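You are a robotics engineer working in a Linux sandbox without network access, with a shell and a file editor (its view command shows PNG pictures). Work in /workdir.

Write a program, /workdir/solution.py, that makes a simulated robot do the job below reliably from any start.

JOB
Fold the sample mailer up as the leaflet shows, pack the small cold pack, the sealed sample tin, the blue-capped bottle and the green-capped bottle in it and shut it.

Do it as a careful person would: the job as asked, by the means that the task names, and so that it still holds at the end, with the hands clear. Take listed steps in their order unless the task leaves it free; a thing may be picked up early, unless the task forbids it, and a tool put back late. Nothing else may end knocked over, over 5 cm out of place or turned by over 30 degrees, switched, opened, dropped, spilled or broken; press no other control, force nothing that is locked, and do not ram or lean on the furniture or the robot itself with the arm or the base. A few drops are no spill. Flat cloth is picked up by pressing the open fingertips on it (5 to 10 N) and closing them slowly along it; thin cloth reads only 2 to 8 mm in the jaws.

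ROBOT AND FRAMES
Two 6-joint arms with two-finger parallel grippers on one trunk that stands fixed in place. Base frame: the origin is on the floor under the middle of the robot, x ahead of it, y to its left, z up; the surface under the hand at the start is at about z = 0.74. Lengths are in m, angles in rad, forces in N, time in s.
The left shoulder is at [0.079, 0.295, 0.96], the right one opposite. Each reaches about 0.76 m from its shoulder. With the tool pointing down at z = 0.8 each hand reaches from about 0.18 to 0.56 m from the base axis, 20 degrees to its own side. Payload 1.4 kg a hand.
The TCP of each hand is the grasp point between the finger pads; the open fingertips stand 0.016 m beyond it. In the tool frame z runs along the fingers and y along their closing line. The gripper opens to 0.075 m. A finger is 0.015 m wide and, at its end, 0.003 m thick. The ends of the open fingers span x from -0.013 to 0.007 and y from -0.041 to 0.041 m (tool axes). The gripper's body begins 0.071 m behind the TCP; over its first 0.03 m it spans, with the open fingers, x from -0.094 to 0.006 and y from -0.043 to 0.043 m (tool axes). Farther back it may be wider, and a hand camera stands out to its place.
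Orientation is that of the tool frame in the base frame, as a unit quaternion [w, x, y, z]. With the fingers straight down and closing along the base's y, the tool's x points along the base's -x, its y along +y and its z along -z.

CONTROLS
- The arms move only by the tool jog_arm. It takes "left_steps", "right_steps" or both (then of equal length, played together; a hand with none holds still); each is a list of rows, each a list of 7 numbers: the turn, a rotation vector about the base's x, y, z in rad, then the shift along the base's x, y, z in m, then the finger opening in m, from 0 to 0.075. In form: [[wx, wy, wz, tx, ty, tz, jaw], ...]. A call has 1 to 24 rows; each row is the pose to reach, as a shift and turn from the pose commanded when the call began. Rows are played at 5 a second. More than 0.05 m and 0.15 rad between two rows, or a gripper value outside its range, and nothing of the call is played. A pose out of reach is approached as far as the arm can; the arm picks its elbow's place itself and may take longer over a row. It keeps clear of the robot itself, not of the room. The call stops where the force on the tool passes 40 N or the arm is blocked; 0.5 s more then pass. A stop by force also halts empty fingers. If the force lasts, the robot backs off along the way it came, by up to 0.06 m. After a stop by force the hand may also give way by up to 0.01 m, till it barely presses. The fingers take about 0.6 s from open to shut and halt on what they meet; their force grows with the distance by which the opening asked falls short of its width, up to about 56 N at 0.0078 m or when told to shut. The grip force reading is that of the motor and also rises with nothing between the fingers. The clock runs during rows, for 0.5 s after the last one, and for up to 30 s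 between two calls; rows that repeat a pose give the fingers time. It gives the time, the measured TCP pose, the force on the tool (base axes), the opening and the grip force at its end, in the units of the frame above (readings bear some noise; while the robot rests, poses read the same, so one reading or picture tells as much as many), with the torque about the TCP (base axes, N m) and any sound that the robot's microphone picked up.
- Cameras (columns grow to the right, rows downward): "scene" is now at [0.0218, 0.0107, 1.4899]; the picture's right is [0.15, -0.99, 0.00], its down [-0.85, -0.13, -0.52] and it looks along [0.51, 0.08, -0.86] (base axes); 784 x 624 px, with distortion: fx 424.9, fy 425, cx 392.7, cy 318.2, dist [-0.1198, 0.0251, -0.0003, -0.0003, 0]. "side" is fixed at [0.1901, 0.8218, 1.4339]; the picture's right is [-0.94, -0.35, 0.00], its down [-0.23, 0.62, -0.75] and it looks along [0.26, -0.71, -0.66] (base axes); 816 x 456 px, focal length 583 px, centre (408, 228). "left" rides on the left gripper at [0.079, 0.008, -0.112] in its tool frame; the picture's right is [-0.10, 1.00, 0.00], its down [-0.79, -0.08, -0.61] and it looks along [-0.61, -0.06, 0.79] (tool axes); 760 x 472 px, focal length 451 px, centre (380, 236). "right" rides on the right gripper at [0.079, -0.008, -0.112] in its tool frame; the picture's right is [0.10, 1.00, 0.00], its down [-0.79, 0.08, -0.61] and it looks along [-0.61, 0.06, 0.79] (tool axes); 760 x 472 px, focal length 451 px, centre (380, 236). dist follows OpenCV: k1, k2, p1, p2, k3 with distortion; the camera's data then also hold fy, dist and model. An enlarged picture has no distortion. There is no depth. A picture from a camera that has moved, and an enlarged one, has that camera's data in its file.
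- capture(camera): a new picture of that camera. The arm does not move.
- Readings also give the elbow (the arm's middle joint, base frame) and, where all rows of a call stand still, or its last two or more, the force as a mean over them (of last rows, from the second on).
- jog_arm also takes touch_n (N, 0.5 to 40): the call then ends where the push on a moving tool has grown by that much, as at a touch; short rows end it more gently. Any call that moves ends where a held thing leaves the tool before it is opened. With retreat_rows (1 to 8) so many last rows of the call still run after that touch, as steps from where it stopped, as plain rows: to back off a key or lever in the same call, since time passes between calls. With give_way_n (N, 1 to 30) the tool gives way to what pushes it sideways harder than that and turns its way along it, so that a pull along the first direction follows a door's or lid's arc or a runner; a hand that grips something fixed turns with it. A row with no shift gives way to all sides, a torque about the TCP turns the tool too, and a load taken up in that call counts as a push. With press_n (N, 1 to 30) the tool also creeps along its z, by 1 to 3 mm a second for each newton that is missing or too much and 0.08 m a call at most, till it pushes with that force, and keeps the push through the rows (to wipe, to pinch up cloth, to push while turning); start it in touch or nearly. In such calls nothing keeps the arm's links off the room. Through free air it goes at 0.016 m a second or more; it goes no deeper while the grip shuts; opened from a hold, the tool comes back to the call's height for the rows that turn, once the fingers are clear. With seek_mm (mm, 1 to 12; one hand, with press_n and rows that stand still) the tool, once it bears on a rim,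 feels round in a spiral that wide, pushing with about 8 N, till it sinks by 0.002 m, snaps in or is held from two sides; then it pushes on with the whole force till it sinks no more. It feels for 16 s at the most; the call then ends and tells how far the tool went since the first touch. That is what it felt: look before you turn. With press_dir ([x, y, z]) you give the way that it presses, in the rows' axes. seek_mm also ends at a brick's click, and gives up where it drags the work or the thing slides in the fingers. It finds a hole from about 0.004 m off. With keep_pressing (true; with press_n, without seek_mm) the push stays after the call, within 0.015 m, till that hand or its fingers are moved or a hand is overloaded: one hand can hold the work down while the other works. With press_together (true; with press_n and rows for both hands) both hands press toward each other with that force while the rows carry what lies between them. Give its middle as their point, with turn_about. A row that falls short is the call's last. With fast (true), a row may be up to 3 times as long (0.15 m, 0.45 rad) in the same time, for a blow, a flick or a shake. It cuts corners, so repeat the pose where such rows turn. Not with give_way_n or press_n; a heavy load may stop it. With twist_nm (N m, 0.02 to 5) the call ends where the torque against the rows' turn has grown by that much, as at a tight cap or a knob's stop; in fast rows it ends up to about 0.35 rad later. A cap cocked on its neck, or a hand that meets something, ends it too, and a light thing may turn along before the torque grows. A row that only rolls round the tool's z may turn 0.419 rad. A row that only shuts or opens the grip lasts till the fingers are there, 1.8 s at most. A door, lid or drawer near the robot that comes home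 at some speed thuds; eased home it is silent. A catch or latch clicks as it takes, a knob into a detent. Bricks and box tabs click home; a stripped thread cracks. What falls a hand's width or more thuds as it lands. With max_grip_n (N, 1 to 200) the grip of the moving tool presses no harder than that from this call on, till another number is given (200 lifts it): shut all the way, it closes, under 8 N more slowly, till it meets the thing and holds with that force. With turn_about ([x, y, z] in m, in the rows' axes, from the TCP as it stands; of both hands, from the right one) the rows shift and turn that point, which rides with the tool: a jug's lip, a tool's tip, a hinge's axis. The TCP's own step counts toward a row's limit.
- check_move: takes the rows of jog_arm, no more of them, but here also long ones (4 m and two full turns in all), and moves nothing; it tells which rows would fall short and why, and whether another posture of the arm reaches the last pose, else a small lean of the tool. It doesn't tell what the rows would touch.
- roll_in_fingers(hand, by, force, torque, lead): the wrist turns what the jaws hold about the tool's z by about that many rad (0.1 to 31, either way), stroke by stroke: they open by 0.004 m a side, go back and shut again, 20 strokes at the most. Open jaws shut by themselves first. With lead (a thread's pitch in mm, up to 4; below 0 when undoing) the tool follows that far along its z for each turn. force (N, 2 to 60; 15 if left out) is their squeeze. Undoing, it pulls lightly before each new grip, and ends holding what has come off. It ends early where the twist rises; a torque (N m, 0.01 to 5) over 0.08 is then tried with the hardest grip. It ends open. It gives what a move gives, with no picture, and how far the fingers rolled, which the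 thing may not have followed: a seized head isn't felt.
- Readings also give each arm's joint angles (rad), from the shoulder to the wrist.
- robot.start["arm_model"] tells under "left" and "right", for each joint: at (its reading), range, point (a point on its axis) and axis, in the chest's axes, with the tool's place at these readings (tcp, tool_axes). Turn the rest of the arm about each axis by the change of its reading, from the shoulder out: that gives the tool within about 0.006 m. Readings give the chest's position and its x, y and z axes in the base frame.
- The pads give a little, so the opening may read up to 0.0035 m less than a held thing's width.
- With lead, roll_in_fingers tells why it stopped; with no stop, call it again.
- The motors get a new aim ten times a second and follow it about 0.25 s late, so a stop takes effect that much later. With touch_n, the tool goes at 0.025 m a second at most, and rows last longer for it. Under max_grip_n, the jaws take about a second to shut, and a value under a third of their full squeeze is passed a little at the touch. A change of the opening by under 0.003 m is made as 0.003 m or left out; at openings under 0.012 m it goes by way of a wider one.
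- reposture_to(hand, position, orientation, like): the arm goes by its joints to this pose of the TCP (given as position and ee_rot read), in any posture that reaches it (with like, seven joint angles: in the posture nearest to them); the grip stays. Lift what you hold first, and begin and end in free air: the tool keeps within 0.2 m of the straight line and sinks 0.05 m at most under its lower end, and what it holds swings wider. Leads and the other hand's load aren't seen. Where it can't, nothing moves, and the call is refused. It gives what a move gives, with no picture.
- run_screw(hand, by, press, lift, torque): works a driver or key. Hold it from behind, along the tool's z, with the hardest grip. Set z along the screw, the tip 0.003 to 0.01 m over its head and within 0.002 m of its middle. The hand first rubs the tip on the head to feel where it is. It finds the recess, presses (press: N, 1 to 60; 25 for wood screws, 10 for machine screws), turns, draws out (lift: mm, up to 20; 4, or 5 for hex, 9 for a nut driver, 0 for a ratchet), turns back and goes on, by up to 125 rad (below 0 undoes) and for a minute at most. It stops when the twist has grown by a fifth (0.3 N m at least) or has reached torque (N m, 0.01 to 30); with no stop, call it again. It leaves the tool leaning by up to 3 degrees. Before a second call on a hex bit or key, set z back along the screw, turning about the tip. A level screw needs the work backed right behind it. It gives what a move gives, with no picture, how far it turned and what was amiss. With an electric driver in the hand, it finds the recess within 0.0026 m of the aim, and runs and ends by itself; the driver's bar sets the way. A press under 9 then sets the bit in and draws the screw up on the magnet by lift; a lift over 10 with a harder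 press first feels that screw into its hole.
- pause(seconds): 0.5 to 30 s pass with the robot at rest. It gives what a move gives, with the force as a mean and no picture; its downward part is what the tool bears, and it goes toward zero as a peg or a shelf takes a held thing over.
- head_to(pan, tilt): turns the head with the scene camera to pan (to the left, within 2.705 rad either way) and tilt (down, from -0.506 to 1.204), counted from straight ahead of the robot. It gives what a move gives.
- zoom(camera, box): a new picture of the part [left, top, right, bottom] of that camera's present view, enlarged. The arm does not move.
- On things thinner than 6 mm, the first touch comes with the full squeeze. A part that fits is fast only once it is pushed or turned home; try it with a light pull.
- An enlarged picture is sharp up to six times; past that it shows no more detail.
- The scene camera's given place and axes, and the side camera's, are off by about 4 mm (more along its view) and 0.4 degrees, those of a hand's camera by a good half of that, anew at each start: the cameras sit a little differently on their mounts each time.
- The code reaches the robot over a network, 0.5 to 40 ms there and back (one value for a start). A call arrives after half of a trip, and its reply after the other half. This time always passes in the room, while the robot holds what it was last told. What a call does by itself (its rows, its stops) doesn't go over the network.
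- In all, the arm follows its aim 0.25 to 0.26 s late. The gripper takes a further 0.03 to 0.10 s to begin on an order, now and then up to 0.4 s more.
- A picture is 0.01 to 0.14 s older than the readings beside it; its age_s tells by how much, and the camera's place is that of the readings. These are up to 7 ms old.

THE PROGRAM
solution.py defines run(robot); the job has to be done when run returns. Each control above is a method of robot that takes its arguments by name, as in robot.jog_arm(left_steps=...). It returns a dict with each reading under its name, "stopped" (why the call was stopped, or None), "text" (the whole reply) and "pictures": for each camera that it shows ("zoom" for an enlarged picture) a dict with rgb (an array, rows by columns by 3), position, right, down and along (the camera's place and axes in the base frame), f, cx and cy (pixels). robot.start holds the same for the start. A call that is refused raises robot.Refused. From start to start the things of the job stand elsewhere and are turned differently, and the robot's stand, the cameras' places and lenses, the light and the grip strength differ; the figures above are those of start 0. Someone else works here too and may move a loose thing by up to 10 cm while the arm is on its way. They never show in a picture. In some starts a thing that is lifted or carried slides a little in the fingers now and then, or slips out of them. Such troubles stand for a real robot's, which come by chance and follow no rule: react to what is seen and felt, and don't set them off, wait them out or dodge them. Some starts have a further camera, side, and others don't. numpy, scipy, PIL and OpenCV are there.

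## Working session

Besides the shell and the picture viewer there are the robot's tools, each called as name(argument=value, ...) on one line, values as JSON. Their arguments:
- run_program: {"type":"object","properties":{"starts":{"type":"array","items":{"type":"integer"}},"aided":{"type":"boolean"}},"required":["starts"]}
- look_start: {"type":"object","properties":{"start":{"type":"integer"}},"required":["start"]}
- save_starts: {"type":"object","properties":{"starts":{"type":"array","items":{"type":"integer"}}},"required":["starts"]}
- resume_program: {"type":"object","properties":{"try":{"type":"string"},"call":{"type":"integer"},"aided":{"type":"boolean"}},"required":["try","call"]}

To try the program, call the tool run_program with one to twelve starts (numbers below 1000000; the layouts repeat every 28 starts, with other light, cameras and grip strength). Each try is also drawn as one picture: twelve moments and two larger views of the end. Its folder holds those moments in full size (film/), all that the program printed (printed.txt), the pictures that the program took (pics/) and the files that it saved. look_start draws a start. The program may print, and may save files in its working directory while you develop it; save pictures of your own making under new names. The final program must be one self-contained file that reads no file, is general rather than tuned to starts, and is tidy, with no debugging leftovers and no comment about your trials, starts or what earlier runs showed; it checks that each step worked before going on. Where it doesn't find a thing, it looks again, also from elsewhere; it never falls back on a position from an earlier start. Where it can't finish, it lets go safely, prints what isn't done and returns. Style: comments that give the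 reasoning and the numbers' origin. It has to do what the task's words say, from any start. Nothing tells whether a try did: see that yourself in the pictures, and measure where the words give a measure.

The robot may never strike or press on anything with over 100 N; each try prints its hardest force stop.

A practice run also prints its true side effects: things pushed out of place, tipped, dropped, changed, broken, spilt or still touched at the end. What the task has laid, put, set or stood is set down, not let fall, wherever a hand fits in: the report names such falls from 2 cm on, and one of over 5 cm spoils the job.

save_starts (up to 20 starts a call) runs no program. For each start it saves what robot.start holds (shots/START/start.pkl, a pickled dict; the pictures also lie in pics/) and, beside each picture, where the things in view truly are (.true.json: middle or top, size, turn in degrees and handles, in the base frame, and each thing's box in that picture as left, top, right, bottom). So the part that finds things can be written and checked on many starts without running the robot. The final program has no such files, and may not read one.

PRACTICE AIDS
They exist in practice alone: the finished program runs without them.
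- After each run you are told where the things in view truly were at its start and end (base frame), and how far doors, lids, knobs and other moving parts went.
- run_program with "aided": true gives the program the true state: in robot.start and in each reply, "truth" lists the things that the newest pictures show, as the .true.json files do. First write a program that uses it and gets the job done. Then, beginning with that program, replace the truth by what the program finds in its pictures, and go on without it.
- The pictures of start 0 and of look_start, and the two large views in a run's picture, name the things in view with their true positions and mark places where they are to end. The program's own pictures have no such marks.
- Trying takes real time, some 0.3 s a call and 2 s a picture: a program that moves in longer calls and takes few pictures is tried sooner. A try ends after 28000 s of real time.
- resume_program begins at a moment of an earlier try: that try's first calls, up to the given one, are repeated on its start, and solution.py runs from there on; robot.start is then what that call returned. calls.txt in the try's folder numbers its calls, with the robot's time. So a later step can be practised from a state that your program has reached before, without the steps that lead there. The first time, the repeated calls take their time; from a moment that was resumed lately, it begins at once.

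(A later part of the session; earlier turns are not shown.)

```bash
cd /workdir; ls; ls dev
```

```text
__pycache__
dev
pics
runs
shots
solution.py
start0
blank.py
build.sh
core.py
dbg.py
dry.py
e_cal.py
e_head.py
e_job.py
geo.py
job.py
lib0.py
model.py
mont.py
off.py
pics.py
pnp.py
x.py
```

```bash
cd /workdir; cat dev/core.py
```

```text
import cv2
import numpy as np
from scipy.spatial.transform import Rotation

TABLE = 0.74
BOARD = 0.003
SIDE = {'left': 1, 'right': -1}
DOWN = np.diag([-1.0, 1.0, -1.0])
TIP = np.array([0.0, 0.0, 0.016])


def rot(w):
    return cv2.Rodrigues(np.asarray(w, float))[0]


def rotvec(R):
    return Rotation.from_matrix(R).as_rotvec()


def rx(deg):
    return rot([np.radians(deg), 0, 0])


def ry(deg):
    return rot([0, np.radians(deg), 0])


def rz(deg):
    return rot([0, 0, np.radians(deg)])


def from_quat(q):
    return Rotation.from_quat([q[1], q[2], q[3], q[0]]).as_matrix()


def to_quat(R):
    x, y, z, w = Rotation.from_matrix(R).as_quat()
    return [float(w), float(x), float(y), float(z)]


def unit(v):
    v = np.asarray(v, float)
    return v / np.linalg.norm(v, axis=-1, keepdims=True)


def skew(v):
    return np.array([[0, -v[2], v[1]], [v[2], 0, -v[0]], [-v[1], v[0], 0]])


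def orthonormal(M):
    u, _, v = np.linalg.svd(M)
    return u @ v


class Failed(Exception):
    """A step that can't be done."""


# ---------------------------------------------------------------- cameras

class View:
    """A picture with its camera; c is the camera's place, R its axes (right, down, along)."""

    def __init__(self, pic):
        self.rgb = pic['rgb']
        self.c = np.array(pic['position'], float)
        self.R = orthonormal(np.array([pic['right'], pic['down'], pic['along']], float).T)
        self.f = np.array([pic['f'], pic.get('fy', pic['f'])])
        self.centre = np.array([pic['cx'], pic['cy']])
        self.dist = np.array(pic['dist'] if pic.get('dist') is not None else [0.0] * 5)

    def project(self, P, c=None, R=None):
        d = (np.asarray(P) - (self.c if c is None else c)) @ (self.R if R is None else R)
        u = d[..., :2] / np.maximum(d[..., 2:], 1e-3)
        if self.dist.any():
            # The tangential terms are worth under 0.2 px and are left out.
            r = np.minimum((u * u).sum(-1, keepdims=True), 2.5)
            u = u * (1 + r * (self.dist[0] + r * (self.dist[1] + r * self.dist[4])))
        return u * self.f + self.centre

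    def on_plane(self, uv, z):
        d = u = (np.asarray(uv, float) - self.centre) / self.f
        for _ in range(8):
            r = (u * u).sum(-1, keepdims=True)
            u = d / (1 + r * (self.dist[0] + r * (self.dist[1] + r * self.dist[4])))
        ray = np.concatenate([u, np.ones_like(u[..., :1])], -1) @ self.R.T
        return self.c + ray * (z - self.c[2]) / ray[..., 2:]

    def sample(self, image, uv, border=0):
        uv = (uv - 0.5).astype(np.float32)
        return cv2.remap(image, uv[..., 0], uv[..., 1], cv2.INTER_LINEAR, borderValue=border)


# ---------------------------------------------------------------- arms

JOINTS = [0, 1, 3, 4, 5, 6]
DEAD_BAND = np.array([0.0045, 0.016, 0.010, 0.008, 0.008, 0.007])
STIFFNESS = np.array([80.0, 80.0, 80.0, 10.0, 10.0, 10.0])


class Arm:
    def __init__(self, name, start):
        m = start['arm_model'][name]
        chest = np.array(start['chest position'])
        self.name, self.side = name, SIDE[name]
        self.q0 = np.array(m['at'])[JOINTS]
        self.limits = np.array(m['range'])[JOINTS]
        self.points = np.array(m['point'])[JOINTS] + chest
        self.axes = unit(np.array(m['axis'])[JOINTS])
        self.p0 = np.array(m['tcp']) + chest
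        self.R0 = orthonormal(np.array(m['tool_axes']).T)
        # joint offsets, base shift and turn, camera shift and turn, sag of joints 2-4
        self.prior = np.array([0.03] * 6 + [0.015] * 3 + [0.008] * 3 + [0.003] * 3 + [0.005] * 3 + [0.006] * 3)
        self.cal = np.zeros(21)
        self.sights = []
        self.lag = np.zeros(6)
        self.bias = np.zeros(6)
        self.jaw = 0.075
        self.read(start)
        self.cmd = self.p_read, self.R_read
        self.q_aim = self.q.copy()
        self.aim = self.pose()

    def read(self, reply):
        self.q = np.array(reply[self.name + '_joint angles'])[JOINTS]
        self.p_read = np.array(reply[self.name + '_position'])
        self.R_read = from_quat(reply[self.name + '_ee_rot'])
        self.width = reply[self.name + '_gripper_width']
        self.force = np.array(reply[self.name + '_wrist_force'])

    def chain(self, q):
        """The TCP's pose by the maker's model, and each joint's axis and point."""
        R, t = np.eye(3), np.zeros(3)
        axes, points = np.empty((6, 3)), np.empty((6, 3))
        for i in range(6):
            axes[i], points[i] = R @ self.axes[i], R @ self.points[i] + t
            R = R @ rot(self.axes[i] * (q[i] - self.q0[i]))
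            t = points[i] - R @ self.points[i]
        return R @ self.p0 + t, R @ self.R0, axes, points

    def tip(self, q, cal=None):
        """The true pose of the shut fingertips at the readings q, and its Jacobian."""
        cal = self.cal if cal is None else cal
        p, R, axes, points = self.chain(q + cal[:6])
        hand = p + R @ [-0.04, 0, -0.11]
        p = p + R @ TIP
        J = np.r_[np.cross(axes, p - points).T, axes.T]
        reach = np.cross(axes[1], [0, 0, -1.0])
        sag = J[:, 1:4] @ (cal[18:] * -10 * ((hand - points[1:4]) @ reach))
        B = rot(cal[9:12])
        p = self.points[0] + cal[6:9] + B @ (p + sag[:3] - self.points[0])
        return p, B @ rot(sag[3:]) @ R, J

    def pose(self):
        return self.tip(self.q)[:2]

    def solve(self, p, R, q=None):
        """Joint readings that put the fingertips at p, R, and by how much they miss it."""
        q = (self.q_aim if q is None else q).copy()
        low, high = self.limits[:, 0] + 0.06, self.limits[:, 1] - 0.06
        for _ in range(40):
            x, Q, J = self.tip(q)
            e = np.r_[p - x, 0.1 * cv2.Rodrigues(R @ Q.T)[0].ravel()]
            if np.linalg.norm(e) < 1e-4:
                break
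            J[3:] *= 0.1
            g = J.T @ e
            J[:, ((q <= low) & (g < 0)) | ((q >= high) & (g > 0))] = 0
            d = np.linalg.solve(J.T @ J + 2e-5 * np.eye(6), J.T @ e)
            if np.abs(d).max() < 1e-4:
                break
            q = np.clip(q + d * min(1, 0.4 / np.abs(d).max()), low, high)
        return q, np.linalg.norm(e)

    def camera(self, mount, q, cal=None):
        cal = self.cal if cal is None else cal
        p, R, _ = self.tip(q, cal)
        return p + R @ (mount[0] + cal[12:15]), R @ rot(cal[15:18]) @ mount[1]

    def mount(self, view):
        """The hand camera's stated pose in the frame of the fingertips."""
        return self.R_read.T @ (view.c - self.p_read) - TIP, self.R_read.T @ view.R

    def calibrate(self):
        def errors(cal):
            out = []
            for q, mount, c, R, root in self.sights:
                c1, R1 = self.camera(mount, q, cal)
                out.append(root @ np.r_[c1 - c, cv2.Rodrigues(R1 @ R.T)[0].ravel()])
            return np.array(out)
        for k in range(4):
            e = errors(self.cal)
            w = 1 / np.sqrt(1 + (e * e).sum(1) / 12) if k else np.ones(len(e))
            J = np.stack([(errors(self.cal + d) - e) / 1e-5 for d in 1e-5 * np.eye(21)], -1)
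            J = (J * w[:, None, None]).reshape(-1, 21)
            self.cal -= np.linalg.solve(J.T @ J + np.diag(self.prior ** -2.0),
                                        J.T @ (e * w[:, None]).ravel() + self.cal / self.prior ** 2)
        self.q_aim = self.q.copy()
        self.aim = self.pose()
        return np.linalg.norm(errors(self.cal), axis=1)

    def command(self, p, R, force=None):
        """The pose to command so that the fingertips go to p, R and push with force."""
        q, miss = self.solve(p, R)
        self.miss = max(getattr(self, 'miss', 0), miss)
        self.lag = np.clip(self.lag + 4 * (q - self.q_aim), -DEAD_BAND, DEAD_BAND)
        self.q_aim, self.aim = q, (p, R)
        q = q + self.lag + self.bias
        if force is not None:
            q = q + self.tip(self.q_aim)[2].T @ force / STIFFNESS
        return self.chain(np.clip(q, self.limits[:, 0] + 0.02, self.limits[:, 1] - 0.02))[:2]


class Rig:
    def __init__(self, robot):
        self.robot = robot
        self.reply = robot.start
        self.left, self.right = self.arms = [Arm(n, robot.start) for n in SIDE]
        self.sounds = []
        for a in self.arms:
            a.push = np.zeros(6)

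    def take(self, reply):
        self.reply = reply
        for a in self.arms:
            a.read(reply)
        for line in reply['text'].split('\n'):
            if line and not line.startswith(('left_', 'right_', 'time', 'chest', 'head', 'left joints', 'right joints', 'stops so far')):
                print('  reply:', line)
        return reply

    def pause(self, seconds=0.5):
        self.take(self.robot.pause(seconds=seconds))

    def reposture(self, arm, p, R):
        q, _ = arm.solve(p, R)
        x, Q = arm.chain(q)[:2]
        self.take(self.robot.reposture_to(hand=arm.name, position=x.tolist(), orientation=to_quat(Q)))
        arm.cmd, arm.q_aim, arm.aim = (x, Q), q, (p, R)
        arm.lag = np.clip(q - arm.q, -DEAD_BAND, DEAD_BAND)

    def move(self, paths, speed=0.15, hold=0, **options):
        """paths: {arm: [(p, R, jaw, push), ...]}; the arms reach their n-th points together."""
        rows = {a: [] for a in paths}
        for k in range(max(len(p) for p in paths.values())):
            legs, n = {}, 1
            for a, path in paths.items():
                p, R, jaw, push = (*path[min(k, len(path) - 1)], None, None, None)[:4]
                p0, R0 = a.aim
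                p = p0 if p is None else np.asarray(p, float)
                w = np.zeros(3) if R is None else rotvec(R @ R0.T)
                push = np.r_[[] if push is None else push, np.zeros(6)][:6]
                legs[a] = p0, p - p0, R0, w, a.jaw, a.jaw if jaw is None else jaw, a.push, push
                n = max(n, np.linalg.norm(p - p0) / (0.2 * speed), np.linalg.norm(w) / 0.11,
                        np.linalg.norm(push - a.push) / 3)
            n = int(np.ceil(n - 1e-6))
            for a, (p0, d, R0, w, j0, j1, f0, f1) in legs.items():
                for t in np.arange(1, n + 1) / n:
                    rows[a].append((*a.command(p0 + t * d, rot(t * w) @ R0, f0 + t * (f1 - f0)), j0 + t * (j1 - j0)))
                a.jaw, a.push = j1, f1
        for a in rows:
            rows[a] += rows[a][-1:] * hold
            if a.miss > 0.008:
                print('  miss', a.name, round(a.miss, 3), a.q_aim.round(2))
            a.miss = 0
        return self.play(rows, **options)

    def play(self, rows, **options):
        fine = {a: [] for a in rows}
        last = {a: a.cmd for a in rows}
        for k in range(len(next(iter(rows.values())))):
            d = {a: (rows[a][k][0] - last[a][0], rotvec(rows[a][k][1] @ last[a][1].T)) for a in rows}
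            n = int(max(max(np.linalg.norm(t) / 0.049, np.linalg.norm(w) / 0.147) for t, w in d.values())) + 1
            for a, (t, w) in d.items():
                fine[a] += [(last[a][0] + t * i / n, rot(w * i / n) @ last[a][1], rows[a][k][2]) for i in range(1, n + 1)]
                last[a] = rows[a][k][:2]
        for k in range(0, len(next(iter(fine.values()))), 24):
            steps = {}
            for a, part in fine.items():
                part = part[k:k + 24]
                steps[a.name + '_steps'] = [[*rotvec(R @ a.cmd[1].T).tolist(), *(p - a.cmd[0]).tolist(),
                                             float(np.clip(jaw, 0, 0.075))] for p, R, jaw in part]
                a.cmd = part[-1][:2]
            reply = self.take(self.robot.jog_arm(**steps, **options))
            if reply['stopped'] or 'out of reach' in reply['text']:
                print('  stopped:', [(a.q.round(2), a.force) for a in rows])
                for a in rows:
                    a.cmd, a.q_aim, a.aim, a.push = (a.p_read, a.R_read), a.q.copy(), a.pose(), np.zeros(6)
                raise Failed('the arm was stopped')

    def go(self, arm, p=None, R=None, jaw=None, push=None, **options):
        return self.move({arm: [(p, R, jaw, push)]}, **options)

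    def settle(self, *arms, within=0.0015, tries=3):
        """Creep up on the aim: each joint that is off gets the full lead over its friction."""
        for _ in range(tries):
            off = [a for a in arms if np.linalg.norm(a.pose()[0] - a.aim[0]) > within]
            if not off:
                return
            for a in off:
                e = a.q_aim - a.q
                want = np.where(np.abs(e) > 0.0015, np.sign(e) * DEAD_BAND, a.lag)
                same = want * a.lag > 0.5 * DEAD_BAND ** 2
                a.bias = np.clip(a.bias + np.where(same, 0.8, 0.4) * e, -0.06, 0.06)
                a.lag = want
            self.move({a: [(None, None, None, a.push)] for a in off}, hold=1)
```

```bash
cd /workdir; cat dev/model.py dev/job.py dev/e_job.py dev/x.py dev/dbg.py dev/build.sh
```

```text
# ---------------------------------------------------------------- the mailer
def mirrored(half):
    return half + [(x, -y) for x, y in half[::-1] if y]


# name: parent, a point of the crease, the direction away from it, outline (flat blank, mm)
PANELS = {
    'base': (None, None, None, mirrored([(-54, 103.3), (54, 103.3)])),
    'front wall': ('base', (-54, 0), (-1, 0), mirrored(
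        [(-108.3, 0), (-109.8, 5.6), (-113.8, 9.6), (-119.3, 11.2), (-119.3, 100.2), (-54, 100.2)])),
    'back wall': ('base', (54, 0), (1, 0), mirrored([(54, 100.2), (118.6, 100.2)])),
    'lid': ('back wall', (118.6, 0), (1, 0), mirrored([(118.6, 91.6), (223, 91.6)])),
    'flap': ('lid', (223, 0), (1, 0), mirrored(
        [(223, 87.7), (262, 87.7), (270, 86.2), (277.6, 81.4), (282.4, 74.2), (284, 65.8)]))}
for name, s in SIDE.items():
    for part, parent, y, outline in (
            ('front ear', 'front wall', 100.2, [(-57.5, 100.2), (-117.1, 100.2), (-116, 124.8), (-101.6, 150), (-60.5, 150)]),
            ('back ear', 'back wall', 100.2, [(57.5, 100.2), (117.1, 100.2), (116, 124.8), (101.6, 150), (60.5, 150)]),
            ('outer wall', 'base', 103.3, [(-55.6, 103.3), (-55.6, 168.2), (55.6, 168.2), (55.6, 103.3)]),
            ('wall top', name + ' outer wall', 168.2, [(-52, 168.2), (-52, 175.1), (52, 175.1), (52, 168.2)]),
            ('inner wall', name + ' wall top', 175.1, [(-51.6, 175.1), (-47.8, 238), (47.8, 238), (51.6, 175.1)]),
            ('wing', 'lid', 91.6, [(121.3, 91.6), (124.3, 103), (128.3, 112), (134.2, 120.8), (142.2, 129.8), (153, 139),
                                 (166.6, 148.3), (198.3, 148.3), (218.8, 91.6)])):
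        PANELS[name + ' ' + part] = parent, (0, s * y), (0, s), [(x, s * y) for x, y in outline]


def panel_frames(angles):
    """For each panel (R, t): a point p of the flat blank lies at R p + t (mm, the mailer's frame)."""
    frames = {'base': (np.eye(3), np.zeros(3))}
    for name, (parent, point, away, _) in PANELS.items():
        if parent:
            R, t = frames[parent]
            pivot = np.array([*point, 1.5])
            Q = R @ rot(np.radians(angles.get(name, 0)) * np.array([away[1], -away[0], 0.0]))
            frames[name] = Q, R @ pivot + t - Q @ pivot
    return frames

def wrench(force, arm_of_force):
    return np.r_[force, np.cross(arm_of_force, force)]


def lean(arm, out=0, back=0, yaw=0):
    """Fingers down; the hand leans out to its own side and back toward the robot (degrees)."""
    return ry(-back) @ rx(-arm.side * out) @ rz(-arm.side * yaw) @ DOWN


class Mailer:
    def __init__(self):
        self.origin, self.yaw = np.array([0.4, 0, TABLE]), 0.0
        self.angles = dict.fromkeys(list(PANELS)[1:], 0.0)

    @property
    def R(self):
        return rz(self.yaw)

    def at(self, *point):
        return self.origin + self.R @ point / 1000

    def local(self, p):
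        return self.R.T @ (p - self.origin) * 1000


# Panels that are small enough for a fingertip on them to drag the blank (mm).
DRAG_POINTS = np.array([(x, s * y, 2) for x, y in ((0, 135), (87, 122), (-87, 122), (175, 115), (175, 45), (250, 55), (-87, 55))
                        for s in (1, -1)])


class Job:
    def __init__(self, robot):
        self.rig = Rig(robot)
        self.box = Mailer()

    def drag(self, origin, yaw):
        rig, box = self.rig, self.box
        steps = np.linspace(0, 1, 2 + int(abs(yaw - box.yaw) / 10))
        track = np.array([box.origin + t * (origin - box.origin) + DRAG_POINTS @ rz(box.yaw + t * (yaw - box.yaw)).T / 1000
                          for t in steps])
        x, y = track[..., 0], track[..., 1]
        usable = (x.min(0) > max(self.edge + 0.02, 0.26)) & (x.max(0) < 0.56)
        apart = np.minimum((y[:, :, None] - y[:, None]).min(0), 0.3) - 0.3 * np.abs(x[:, :, None] - x[:, None]).max(0)
        pair = np.unravel_index(np.where(usable & usable[:, None], apart, -1).argmax(), apart.shape)
        print('drag', DRAG_POINTS[list(pair)].tolist(), apart[pair])
        tracks = {a: track[:, k] for a, k in zip(rig.arms, pair)}
        rig.move({a: [(T[0] + [0, 0, 0.06], lean(a, 20, 15, 60), 0), (T[0] + [0, 0, 0.008],)] for a, T in tracks.items()})
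        rig.settle(*rig.arms, within=0.003)
        down = np.array([0, 0, -4.0])
        rig.move({a: [(T[0],), (None, None, None, down)] for a, T in tracks.items()}, speed=0.012, hold=1)
        paths = {}
        for a, T in tracks.items():
            pull = 6 * unit(np.gradient(T, axis=0)) * min(1, np.linalg.norm(T[-1] - T[0]) / 0.004)
            paths[a] = [(p, None, None, down + f) for p, f in zip(T, pull)]
            paths[a] += paths[a][-1:] * 2 + [(None, None, None, down), (T[-1] + [0, 0, 0.002],), (T[-1] + [0, 0, 0.06],)]
        rig.move(paths, speed=0.06)

    def span_fold(self, arm, edge, y, upto, grip=12, N=18, back=12, rate=5):
        """edge: X of the panel's free edge."""
        rig, box = self.rig, self.box
        out = np.sign(edge)
        axis = box.R @ [0, -out, 0]
        inward = box.R @ [-out, 0, 0]
        Q0 = rot(axis * np.radians(-2.4)) @ ry(-back) @ rz(box.yaw - 90) @ DOWN
        s = np.sign(Q0[:, 1] @ inward)
        inner = lambda Q, w: Q @ [0.007, s * w / 2, 0]
        pivot = box.at(edge - out * 70.5, y, 2)
        p = pivot - inner(Q0, 0.075)
        rig.move({arm: [(p + [0, 0, 0.05], Q0, 0.075), (p + [0, 0, 0.007],)]})
        rig.settle(arm)
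        rig.move({arm: [(p,), (None, None, None, wrench([0, 0, -10], Q0 @ [0.007, 0, 0]))]}, speed=0.012, hold=1)
        rig.go(arm, pivot - inner(Q0, 0.0705), push=wrench([0, 0, -N], inner(Q0, 0.03)))
        arm.jaw = 0
        rig.go(arm, push=arm.push, hold=5, max_grip_n=grip)
        w = np.clip(arm.width, 0.066, 0.072)
        print('span', w, box.local(arm.pose()[0] + inner(arm.pose()[1], w)))
        path = []
        for turn in np.arange(rate, upto + 1, rate):
            Q = rot(axis * np.radians(turn)) @ Q0
            path.append((pivot - inner(Q, w), Q, 0, wrench([0, 0, -N], inner(Q, w)) + np.r_[0, 0, 0, axis * 0.2 * min(turn / 25, 1)]))
        rig.move({arm: path}, hold=1)
        print('  top', arm.width, box.local(arm.pose()[0] + inner(arm.pose()[1], arm.width))); self.peek(box.at(edge, y, 20))
        arm.jaw = 0.075
        rig.go(arm, push=arm.push, hold=1)
        rig.move({arm: [(arm.aim[0] + [0, 0, 0.002],), (arm.aim[0] + [0, 0, 0.03] - 0.005 * inward,), (p + [0, 0, 0.09], Q0)]})

def _peek(self,p=None,half=130,cam='side',update=False,tag=''):
    rig=self.rig
    r=rig.robot.capture(camera=cam) if cam in('left','right') else zoom_at(rig.robot,cam,rig.sidev if cam=='side' else rig.scene,self.box.at(0,0,30) if p is None else p,half)
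    print('   truth',tag,tr(r))
    if update:
        for t in r['truth']:
            if t['name']=='sample mailer': self.box.origin=np.array([*t['centre'][:2],0.74]); self.box.yaw=(t['yaw']+90+90)%360-90
            if 'now' in t and t['name'][14:].replace('lid wing','wing').replace('tuck ','') in self.box.angles: self.box.angles[t['name'][14:].replace('lid wing','wing').replace('tuck ','')]=t['now']
    rig.o,rig.Rm=self.box.origin,self.box.R
    return r
Job.peek=_peek
def resume(robot,path):
    global rig,L,R,job,box
    job=load_state(robot,path)
    if isinstance(job,Rig):
        rig=job; job=Job.__new__(Job); job.rig=rig; job.box=Mailer(); job.edge=0.285
        job.box.origin=rig.o; job.box.yaw=np.degrees(np.arctan2(rig.Rm[1,0],rig.Rm[0,0]))
    rig=job.rig; L,R=rig.arms; box=job.box
    for a in rig.arms: a.push=np.r_[a.push,np.zeros(6)][:6]
def guard(f):
    def run(robot):
        try: f(robot)
        except Failed as e: print('FAILED',e)
    return run
def tip(a): return box.local(a.pose()[0]).round(1)
DRY=os.getcwd()=='/tmp/dry'
def fake(**k):
    if DRY:
        for n,v in k.items(): setattr(box,n,v)
        rig.o,rig.Rm=box.origin,box.R
@guard
def run(robot):
    resume(robot,'/workdir/runs/007_start0/state_cal.pkl')
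    for o,yaw in (([0.42,0.0,0.74],40),([0.38,-0.05,0.74],90)):
        job.drag(np.array(o),yaw); fake(origin=np.array(o),yaw=yaw); job.peek(cam='scene',half=200,update=True)
    rig.move({a:[([0.36,a.side*0.27,0.86],DOWN)] for a in rig.arms})
    save_state(job,'turned')
    job.span_fold(R,-119.3,-40,50); job.peek(box.at(-100,0,0),update=True); rig.go(R,[0.36,-0.27,0.86],DOWN)
    job.span_fold(L,284,0,50); job.peek(box.at(250,0,0),update=True)
    save_state(job,'spans')

import pickle, os, glob
np.set_printoptions(precision=4, suppress=True, linewidth=200)
def save_state(obj, name):
    _reg()
    rig = getattr(obj, 'rig', obj); robot = rig.robot; rig.robot = None; rep = rig.reply; rig.reply = None
    pickle.dump(obj, open(f'state_{name}.pkl', 'wb')); rig.robot = robot; rig.reply = rep
    print('CHECKPOINT', name, 'time', rep['time'])
def load_state(robot, path):
    _reg()
    obj = pickle.load(open(path, 'rb')); rig = getattr(obj, 'rig', obj); rig.robot = robot; rig.reply = robot.start
    return obj
def zoom_at(robot, cam, view, P, half):
    u, v = view.project(P); H, W = view.rgb.shape[:2]; a = half; b = half * H / W
    u = np.clip(u, a, W - a); v = np.clip(v, b, H - b)
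    return robot.zoom(camera=cam, box=[int(u - a), int(v - b), int(u + a), int(v + b)])
def short(n): return ''.join(w[0] for w in n[14:].split()).upper() if n[14:] not in ('lid',) else 'lid'
def tr(r):
    t = r.get('truth', []); m = [x for x in t if x['name'] == 'sample mailer']
    return (f"{m[0]['centre']} y{m[0]['yaw'] + 90} t{m[0]['tilt']} " if m else '') + ' '.join(f"{short(x['name'])}={x['now']:.0f}" for x in sorted(t, key=lambda x: x['name']) if 'now' in x and abs(x['now']) > 0.6)
import sys, types
def _reg():
    m = types.ModuleType('devmod'); m.__dict__.update(globals()); sys.modules['devmod'] = m
    for v in list(globals().values()):
        if isinstance(v, type) and v.__module__ in ('<run_path>', 'devmod'): v.__module__ = 'devmod'
#!/bin/bash
cd /workdir; cat dev/core.py dev/model.py dev/blank.py dev/job.py dev/dbg.py dev/e_job.py "$@" > solution.py; python3 -m py_compile solution.py
```

resume_program(try="runs/007_start0", call=66, aided=true)

```text
start 0: the program ran to its end; ended at 113 s after 12 calls; force stops 0; side effects: none; picture: runs/030_start0/film.png
truly, at the start (base frame, m): sample mailer middle [0.434, 0.024, 0.741], turned -102.0 degrees; small cold pack middle [0.553, -0.292, 0.749], turned -42.0 degrees; sample mailer inside top [0.438, 0.023, 0.743], turned -102.0 degrees; sealed sample tin middle [0.346, -0.294, 0.751], turned 144.0 degrees; blue-capped bottle middle [0.389, 0.423, 0.753], turned -12.0 degrees; green-capped bottle middle [0.626, 0.329, 0.753], turned -111.0 degrees; sample mailer right front ear middle [0.324, -0.079, 0.741], turned to -0.0 degrees (shut 90.0, open 0.0); sample mailer left front ear middle [0.377, 0.163, 0.741], turned to -0.0 degrees (shut 90.0, open 0.0); sample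 mailer right outer wall middle [0.405, -0.109, 0.741], turned to -0.0 degrees (shut 90.0, open 0.0); sample mailer right wall top middle [0.397, -0.144, 0.741], turned to 0.0 degrees (shut 90.0, open 0.0); sample mailer right inner wall middle [0.39, -0.179, 0.741], turned to 0.0 degrees (shut 90.0, open 0.0); sample mailer front wall middle [0.35, 0.042, 0.741], turned to 0.0 degrees (shut 90.0, open 0.0); sample mailer left wall top middle [0.47, 0.192, 0.741], turned to 0.0 degrees (shut 90.0, open 0.0); sample mailer left outer wall middle [0.463, 0.157, 0.741], turned to -0.0 degrees (shut 90.0, open 0.0); sample mailer left inner wall middle [0.478, 0.226, 0.741], turned to 0.0 degrees (shut 90.0, open 0.0); sample mailer right back ear middle [0.49, -0.115, 0.741], turned to 0.0 degrees (shut 90.0, open 0.0)
truly, at the end (base frame, m): sample mailer middle [0.264, -0.033, 0.742], turned -41.0 degrees; small cold pack middle [0.553, -0.292, 0.749], turned -42.0 degrees; sample mailer inside top [0.266, -0.03, 0.743], turned -41.0 degrees; sealed sample tin middle [0.346, -0.294, 0.751], turned 144.0 degrees; blue-capped bottle middle [0.389, 0.423, 0.753], turned -12.0 degrees; green-capped bottle middle [0.626, 0.329, 0.753], turned -111.0 degrees; sample mailer front wall middle [0.208, -0.099, 0.741], turned to -0.0 degrees (shut 90.0, open 0.0); sample mailer right front ear middle [0.302, -0.179, 0.742], turned to 0.1 degrees (shut 90.0, open 0.0); sample mailer right outer wall middle [0.367, -0.122, 0.742], turned to 0.0 degrees (shut 90.0, open 0.0); sample mailer right wall top middle [0.394, -0.146, 0.742], turned to 0.1 degrees (shut 90.0, open 0.0); sample mailer left front ear middle [0.114, -0.017, 0.741], turned to -0.3 degrees (shut 90.0, open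 0.0); sample mailer back wall middle [0.32, 0.032, 0.741], turned to 0.0 degrees (shut 90.0, open 0.0); sample mailer left lid wing middle [0.288, 0.172, 0.742], turned to 0.2 degrees (shut 90.0, open 0.0); sample mailer tuck flap middle [0.429, 0.158, 0.742], turned to 0.2 degrees (shut 90.0, open 0.0); sample mailer right inner wall middle [0.421, -0.169, 0.742], turned to -0.0 degrees (shut 90.0, open 0.0); sample mailer right back ear middle [0.413, -0.05, 0.742], turned to 0.1 degrees (shut 90.0, open 0.0)
truly, parts that move: sample mailer right front ear turns from 90 (shut) to 0 (open) degrees: -0 at the start, -0.1 to 0.1 on the way, 0.1 at the end; sample mailer left front ear turns from 90 (shut) to 0 (open) degrees: -0 at the start, -0.3 to 0.1 on the way, -0.3 at the end; sample mailer right outer wall turns from 90 (shut) to 0 (open) degrees: -0 at the start, -0 to -0 on the way, 0 at the end; sample mailer right wall top turns from 90 (shut) to 0 (open) degrees: 0 at the start, 0 to 0.2 on the way, 0.1 at the end; sample mailer right inner wall turns from 90 (shut) to 0 (open) degrees: 0 at the start, 0 to 0 on the way, -0 at the end; sample mailer front wall turns from 90 (shut) to 0 (open) degrees: 0 at the start, 0 to 0.1 on the way, -0 at the end; sample mailer left wall top turns from 90 (shut) to 0 (open) degrees: 0 at the start, 0 to 0.3 on the way, 0.3 at the end; sample mailer left outer wall turns from 90 (shut) to 0 (open) degrees: -0 at the start, -0 to -0 on the way, 0 at the end
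drag [[0, 135, 2], [-87, -122, 2]] 0.19173597254624142
   truth  [0.399, -0.011, 0.742] y24.0 t0 
drag [[175, 45, 2], [-87, -122, 2]] 0.2076999247595632
   truth  [0.264, -0.033, 0.742] y49.0 t0 
CHECKPOINT turned time 110.8
  reply: right hand out of reach, approached as far as the arm can: row 9 (row 9: the arm would meet the robot's body; short by 0.015 m and 0.0 rad)
  stopped: [(array([0.69, 0.14, 2.64, 0.13, 1.66, 1.41]), array([-0.5, -0.4,  2.1]))]
FAILED the arm was stopped
```

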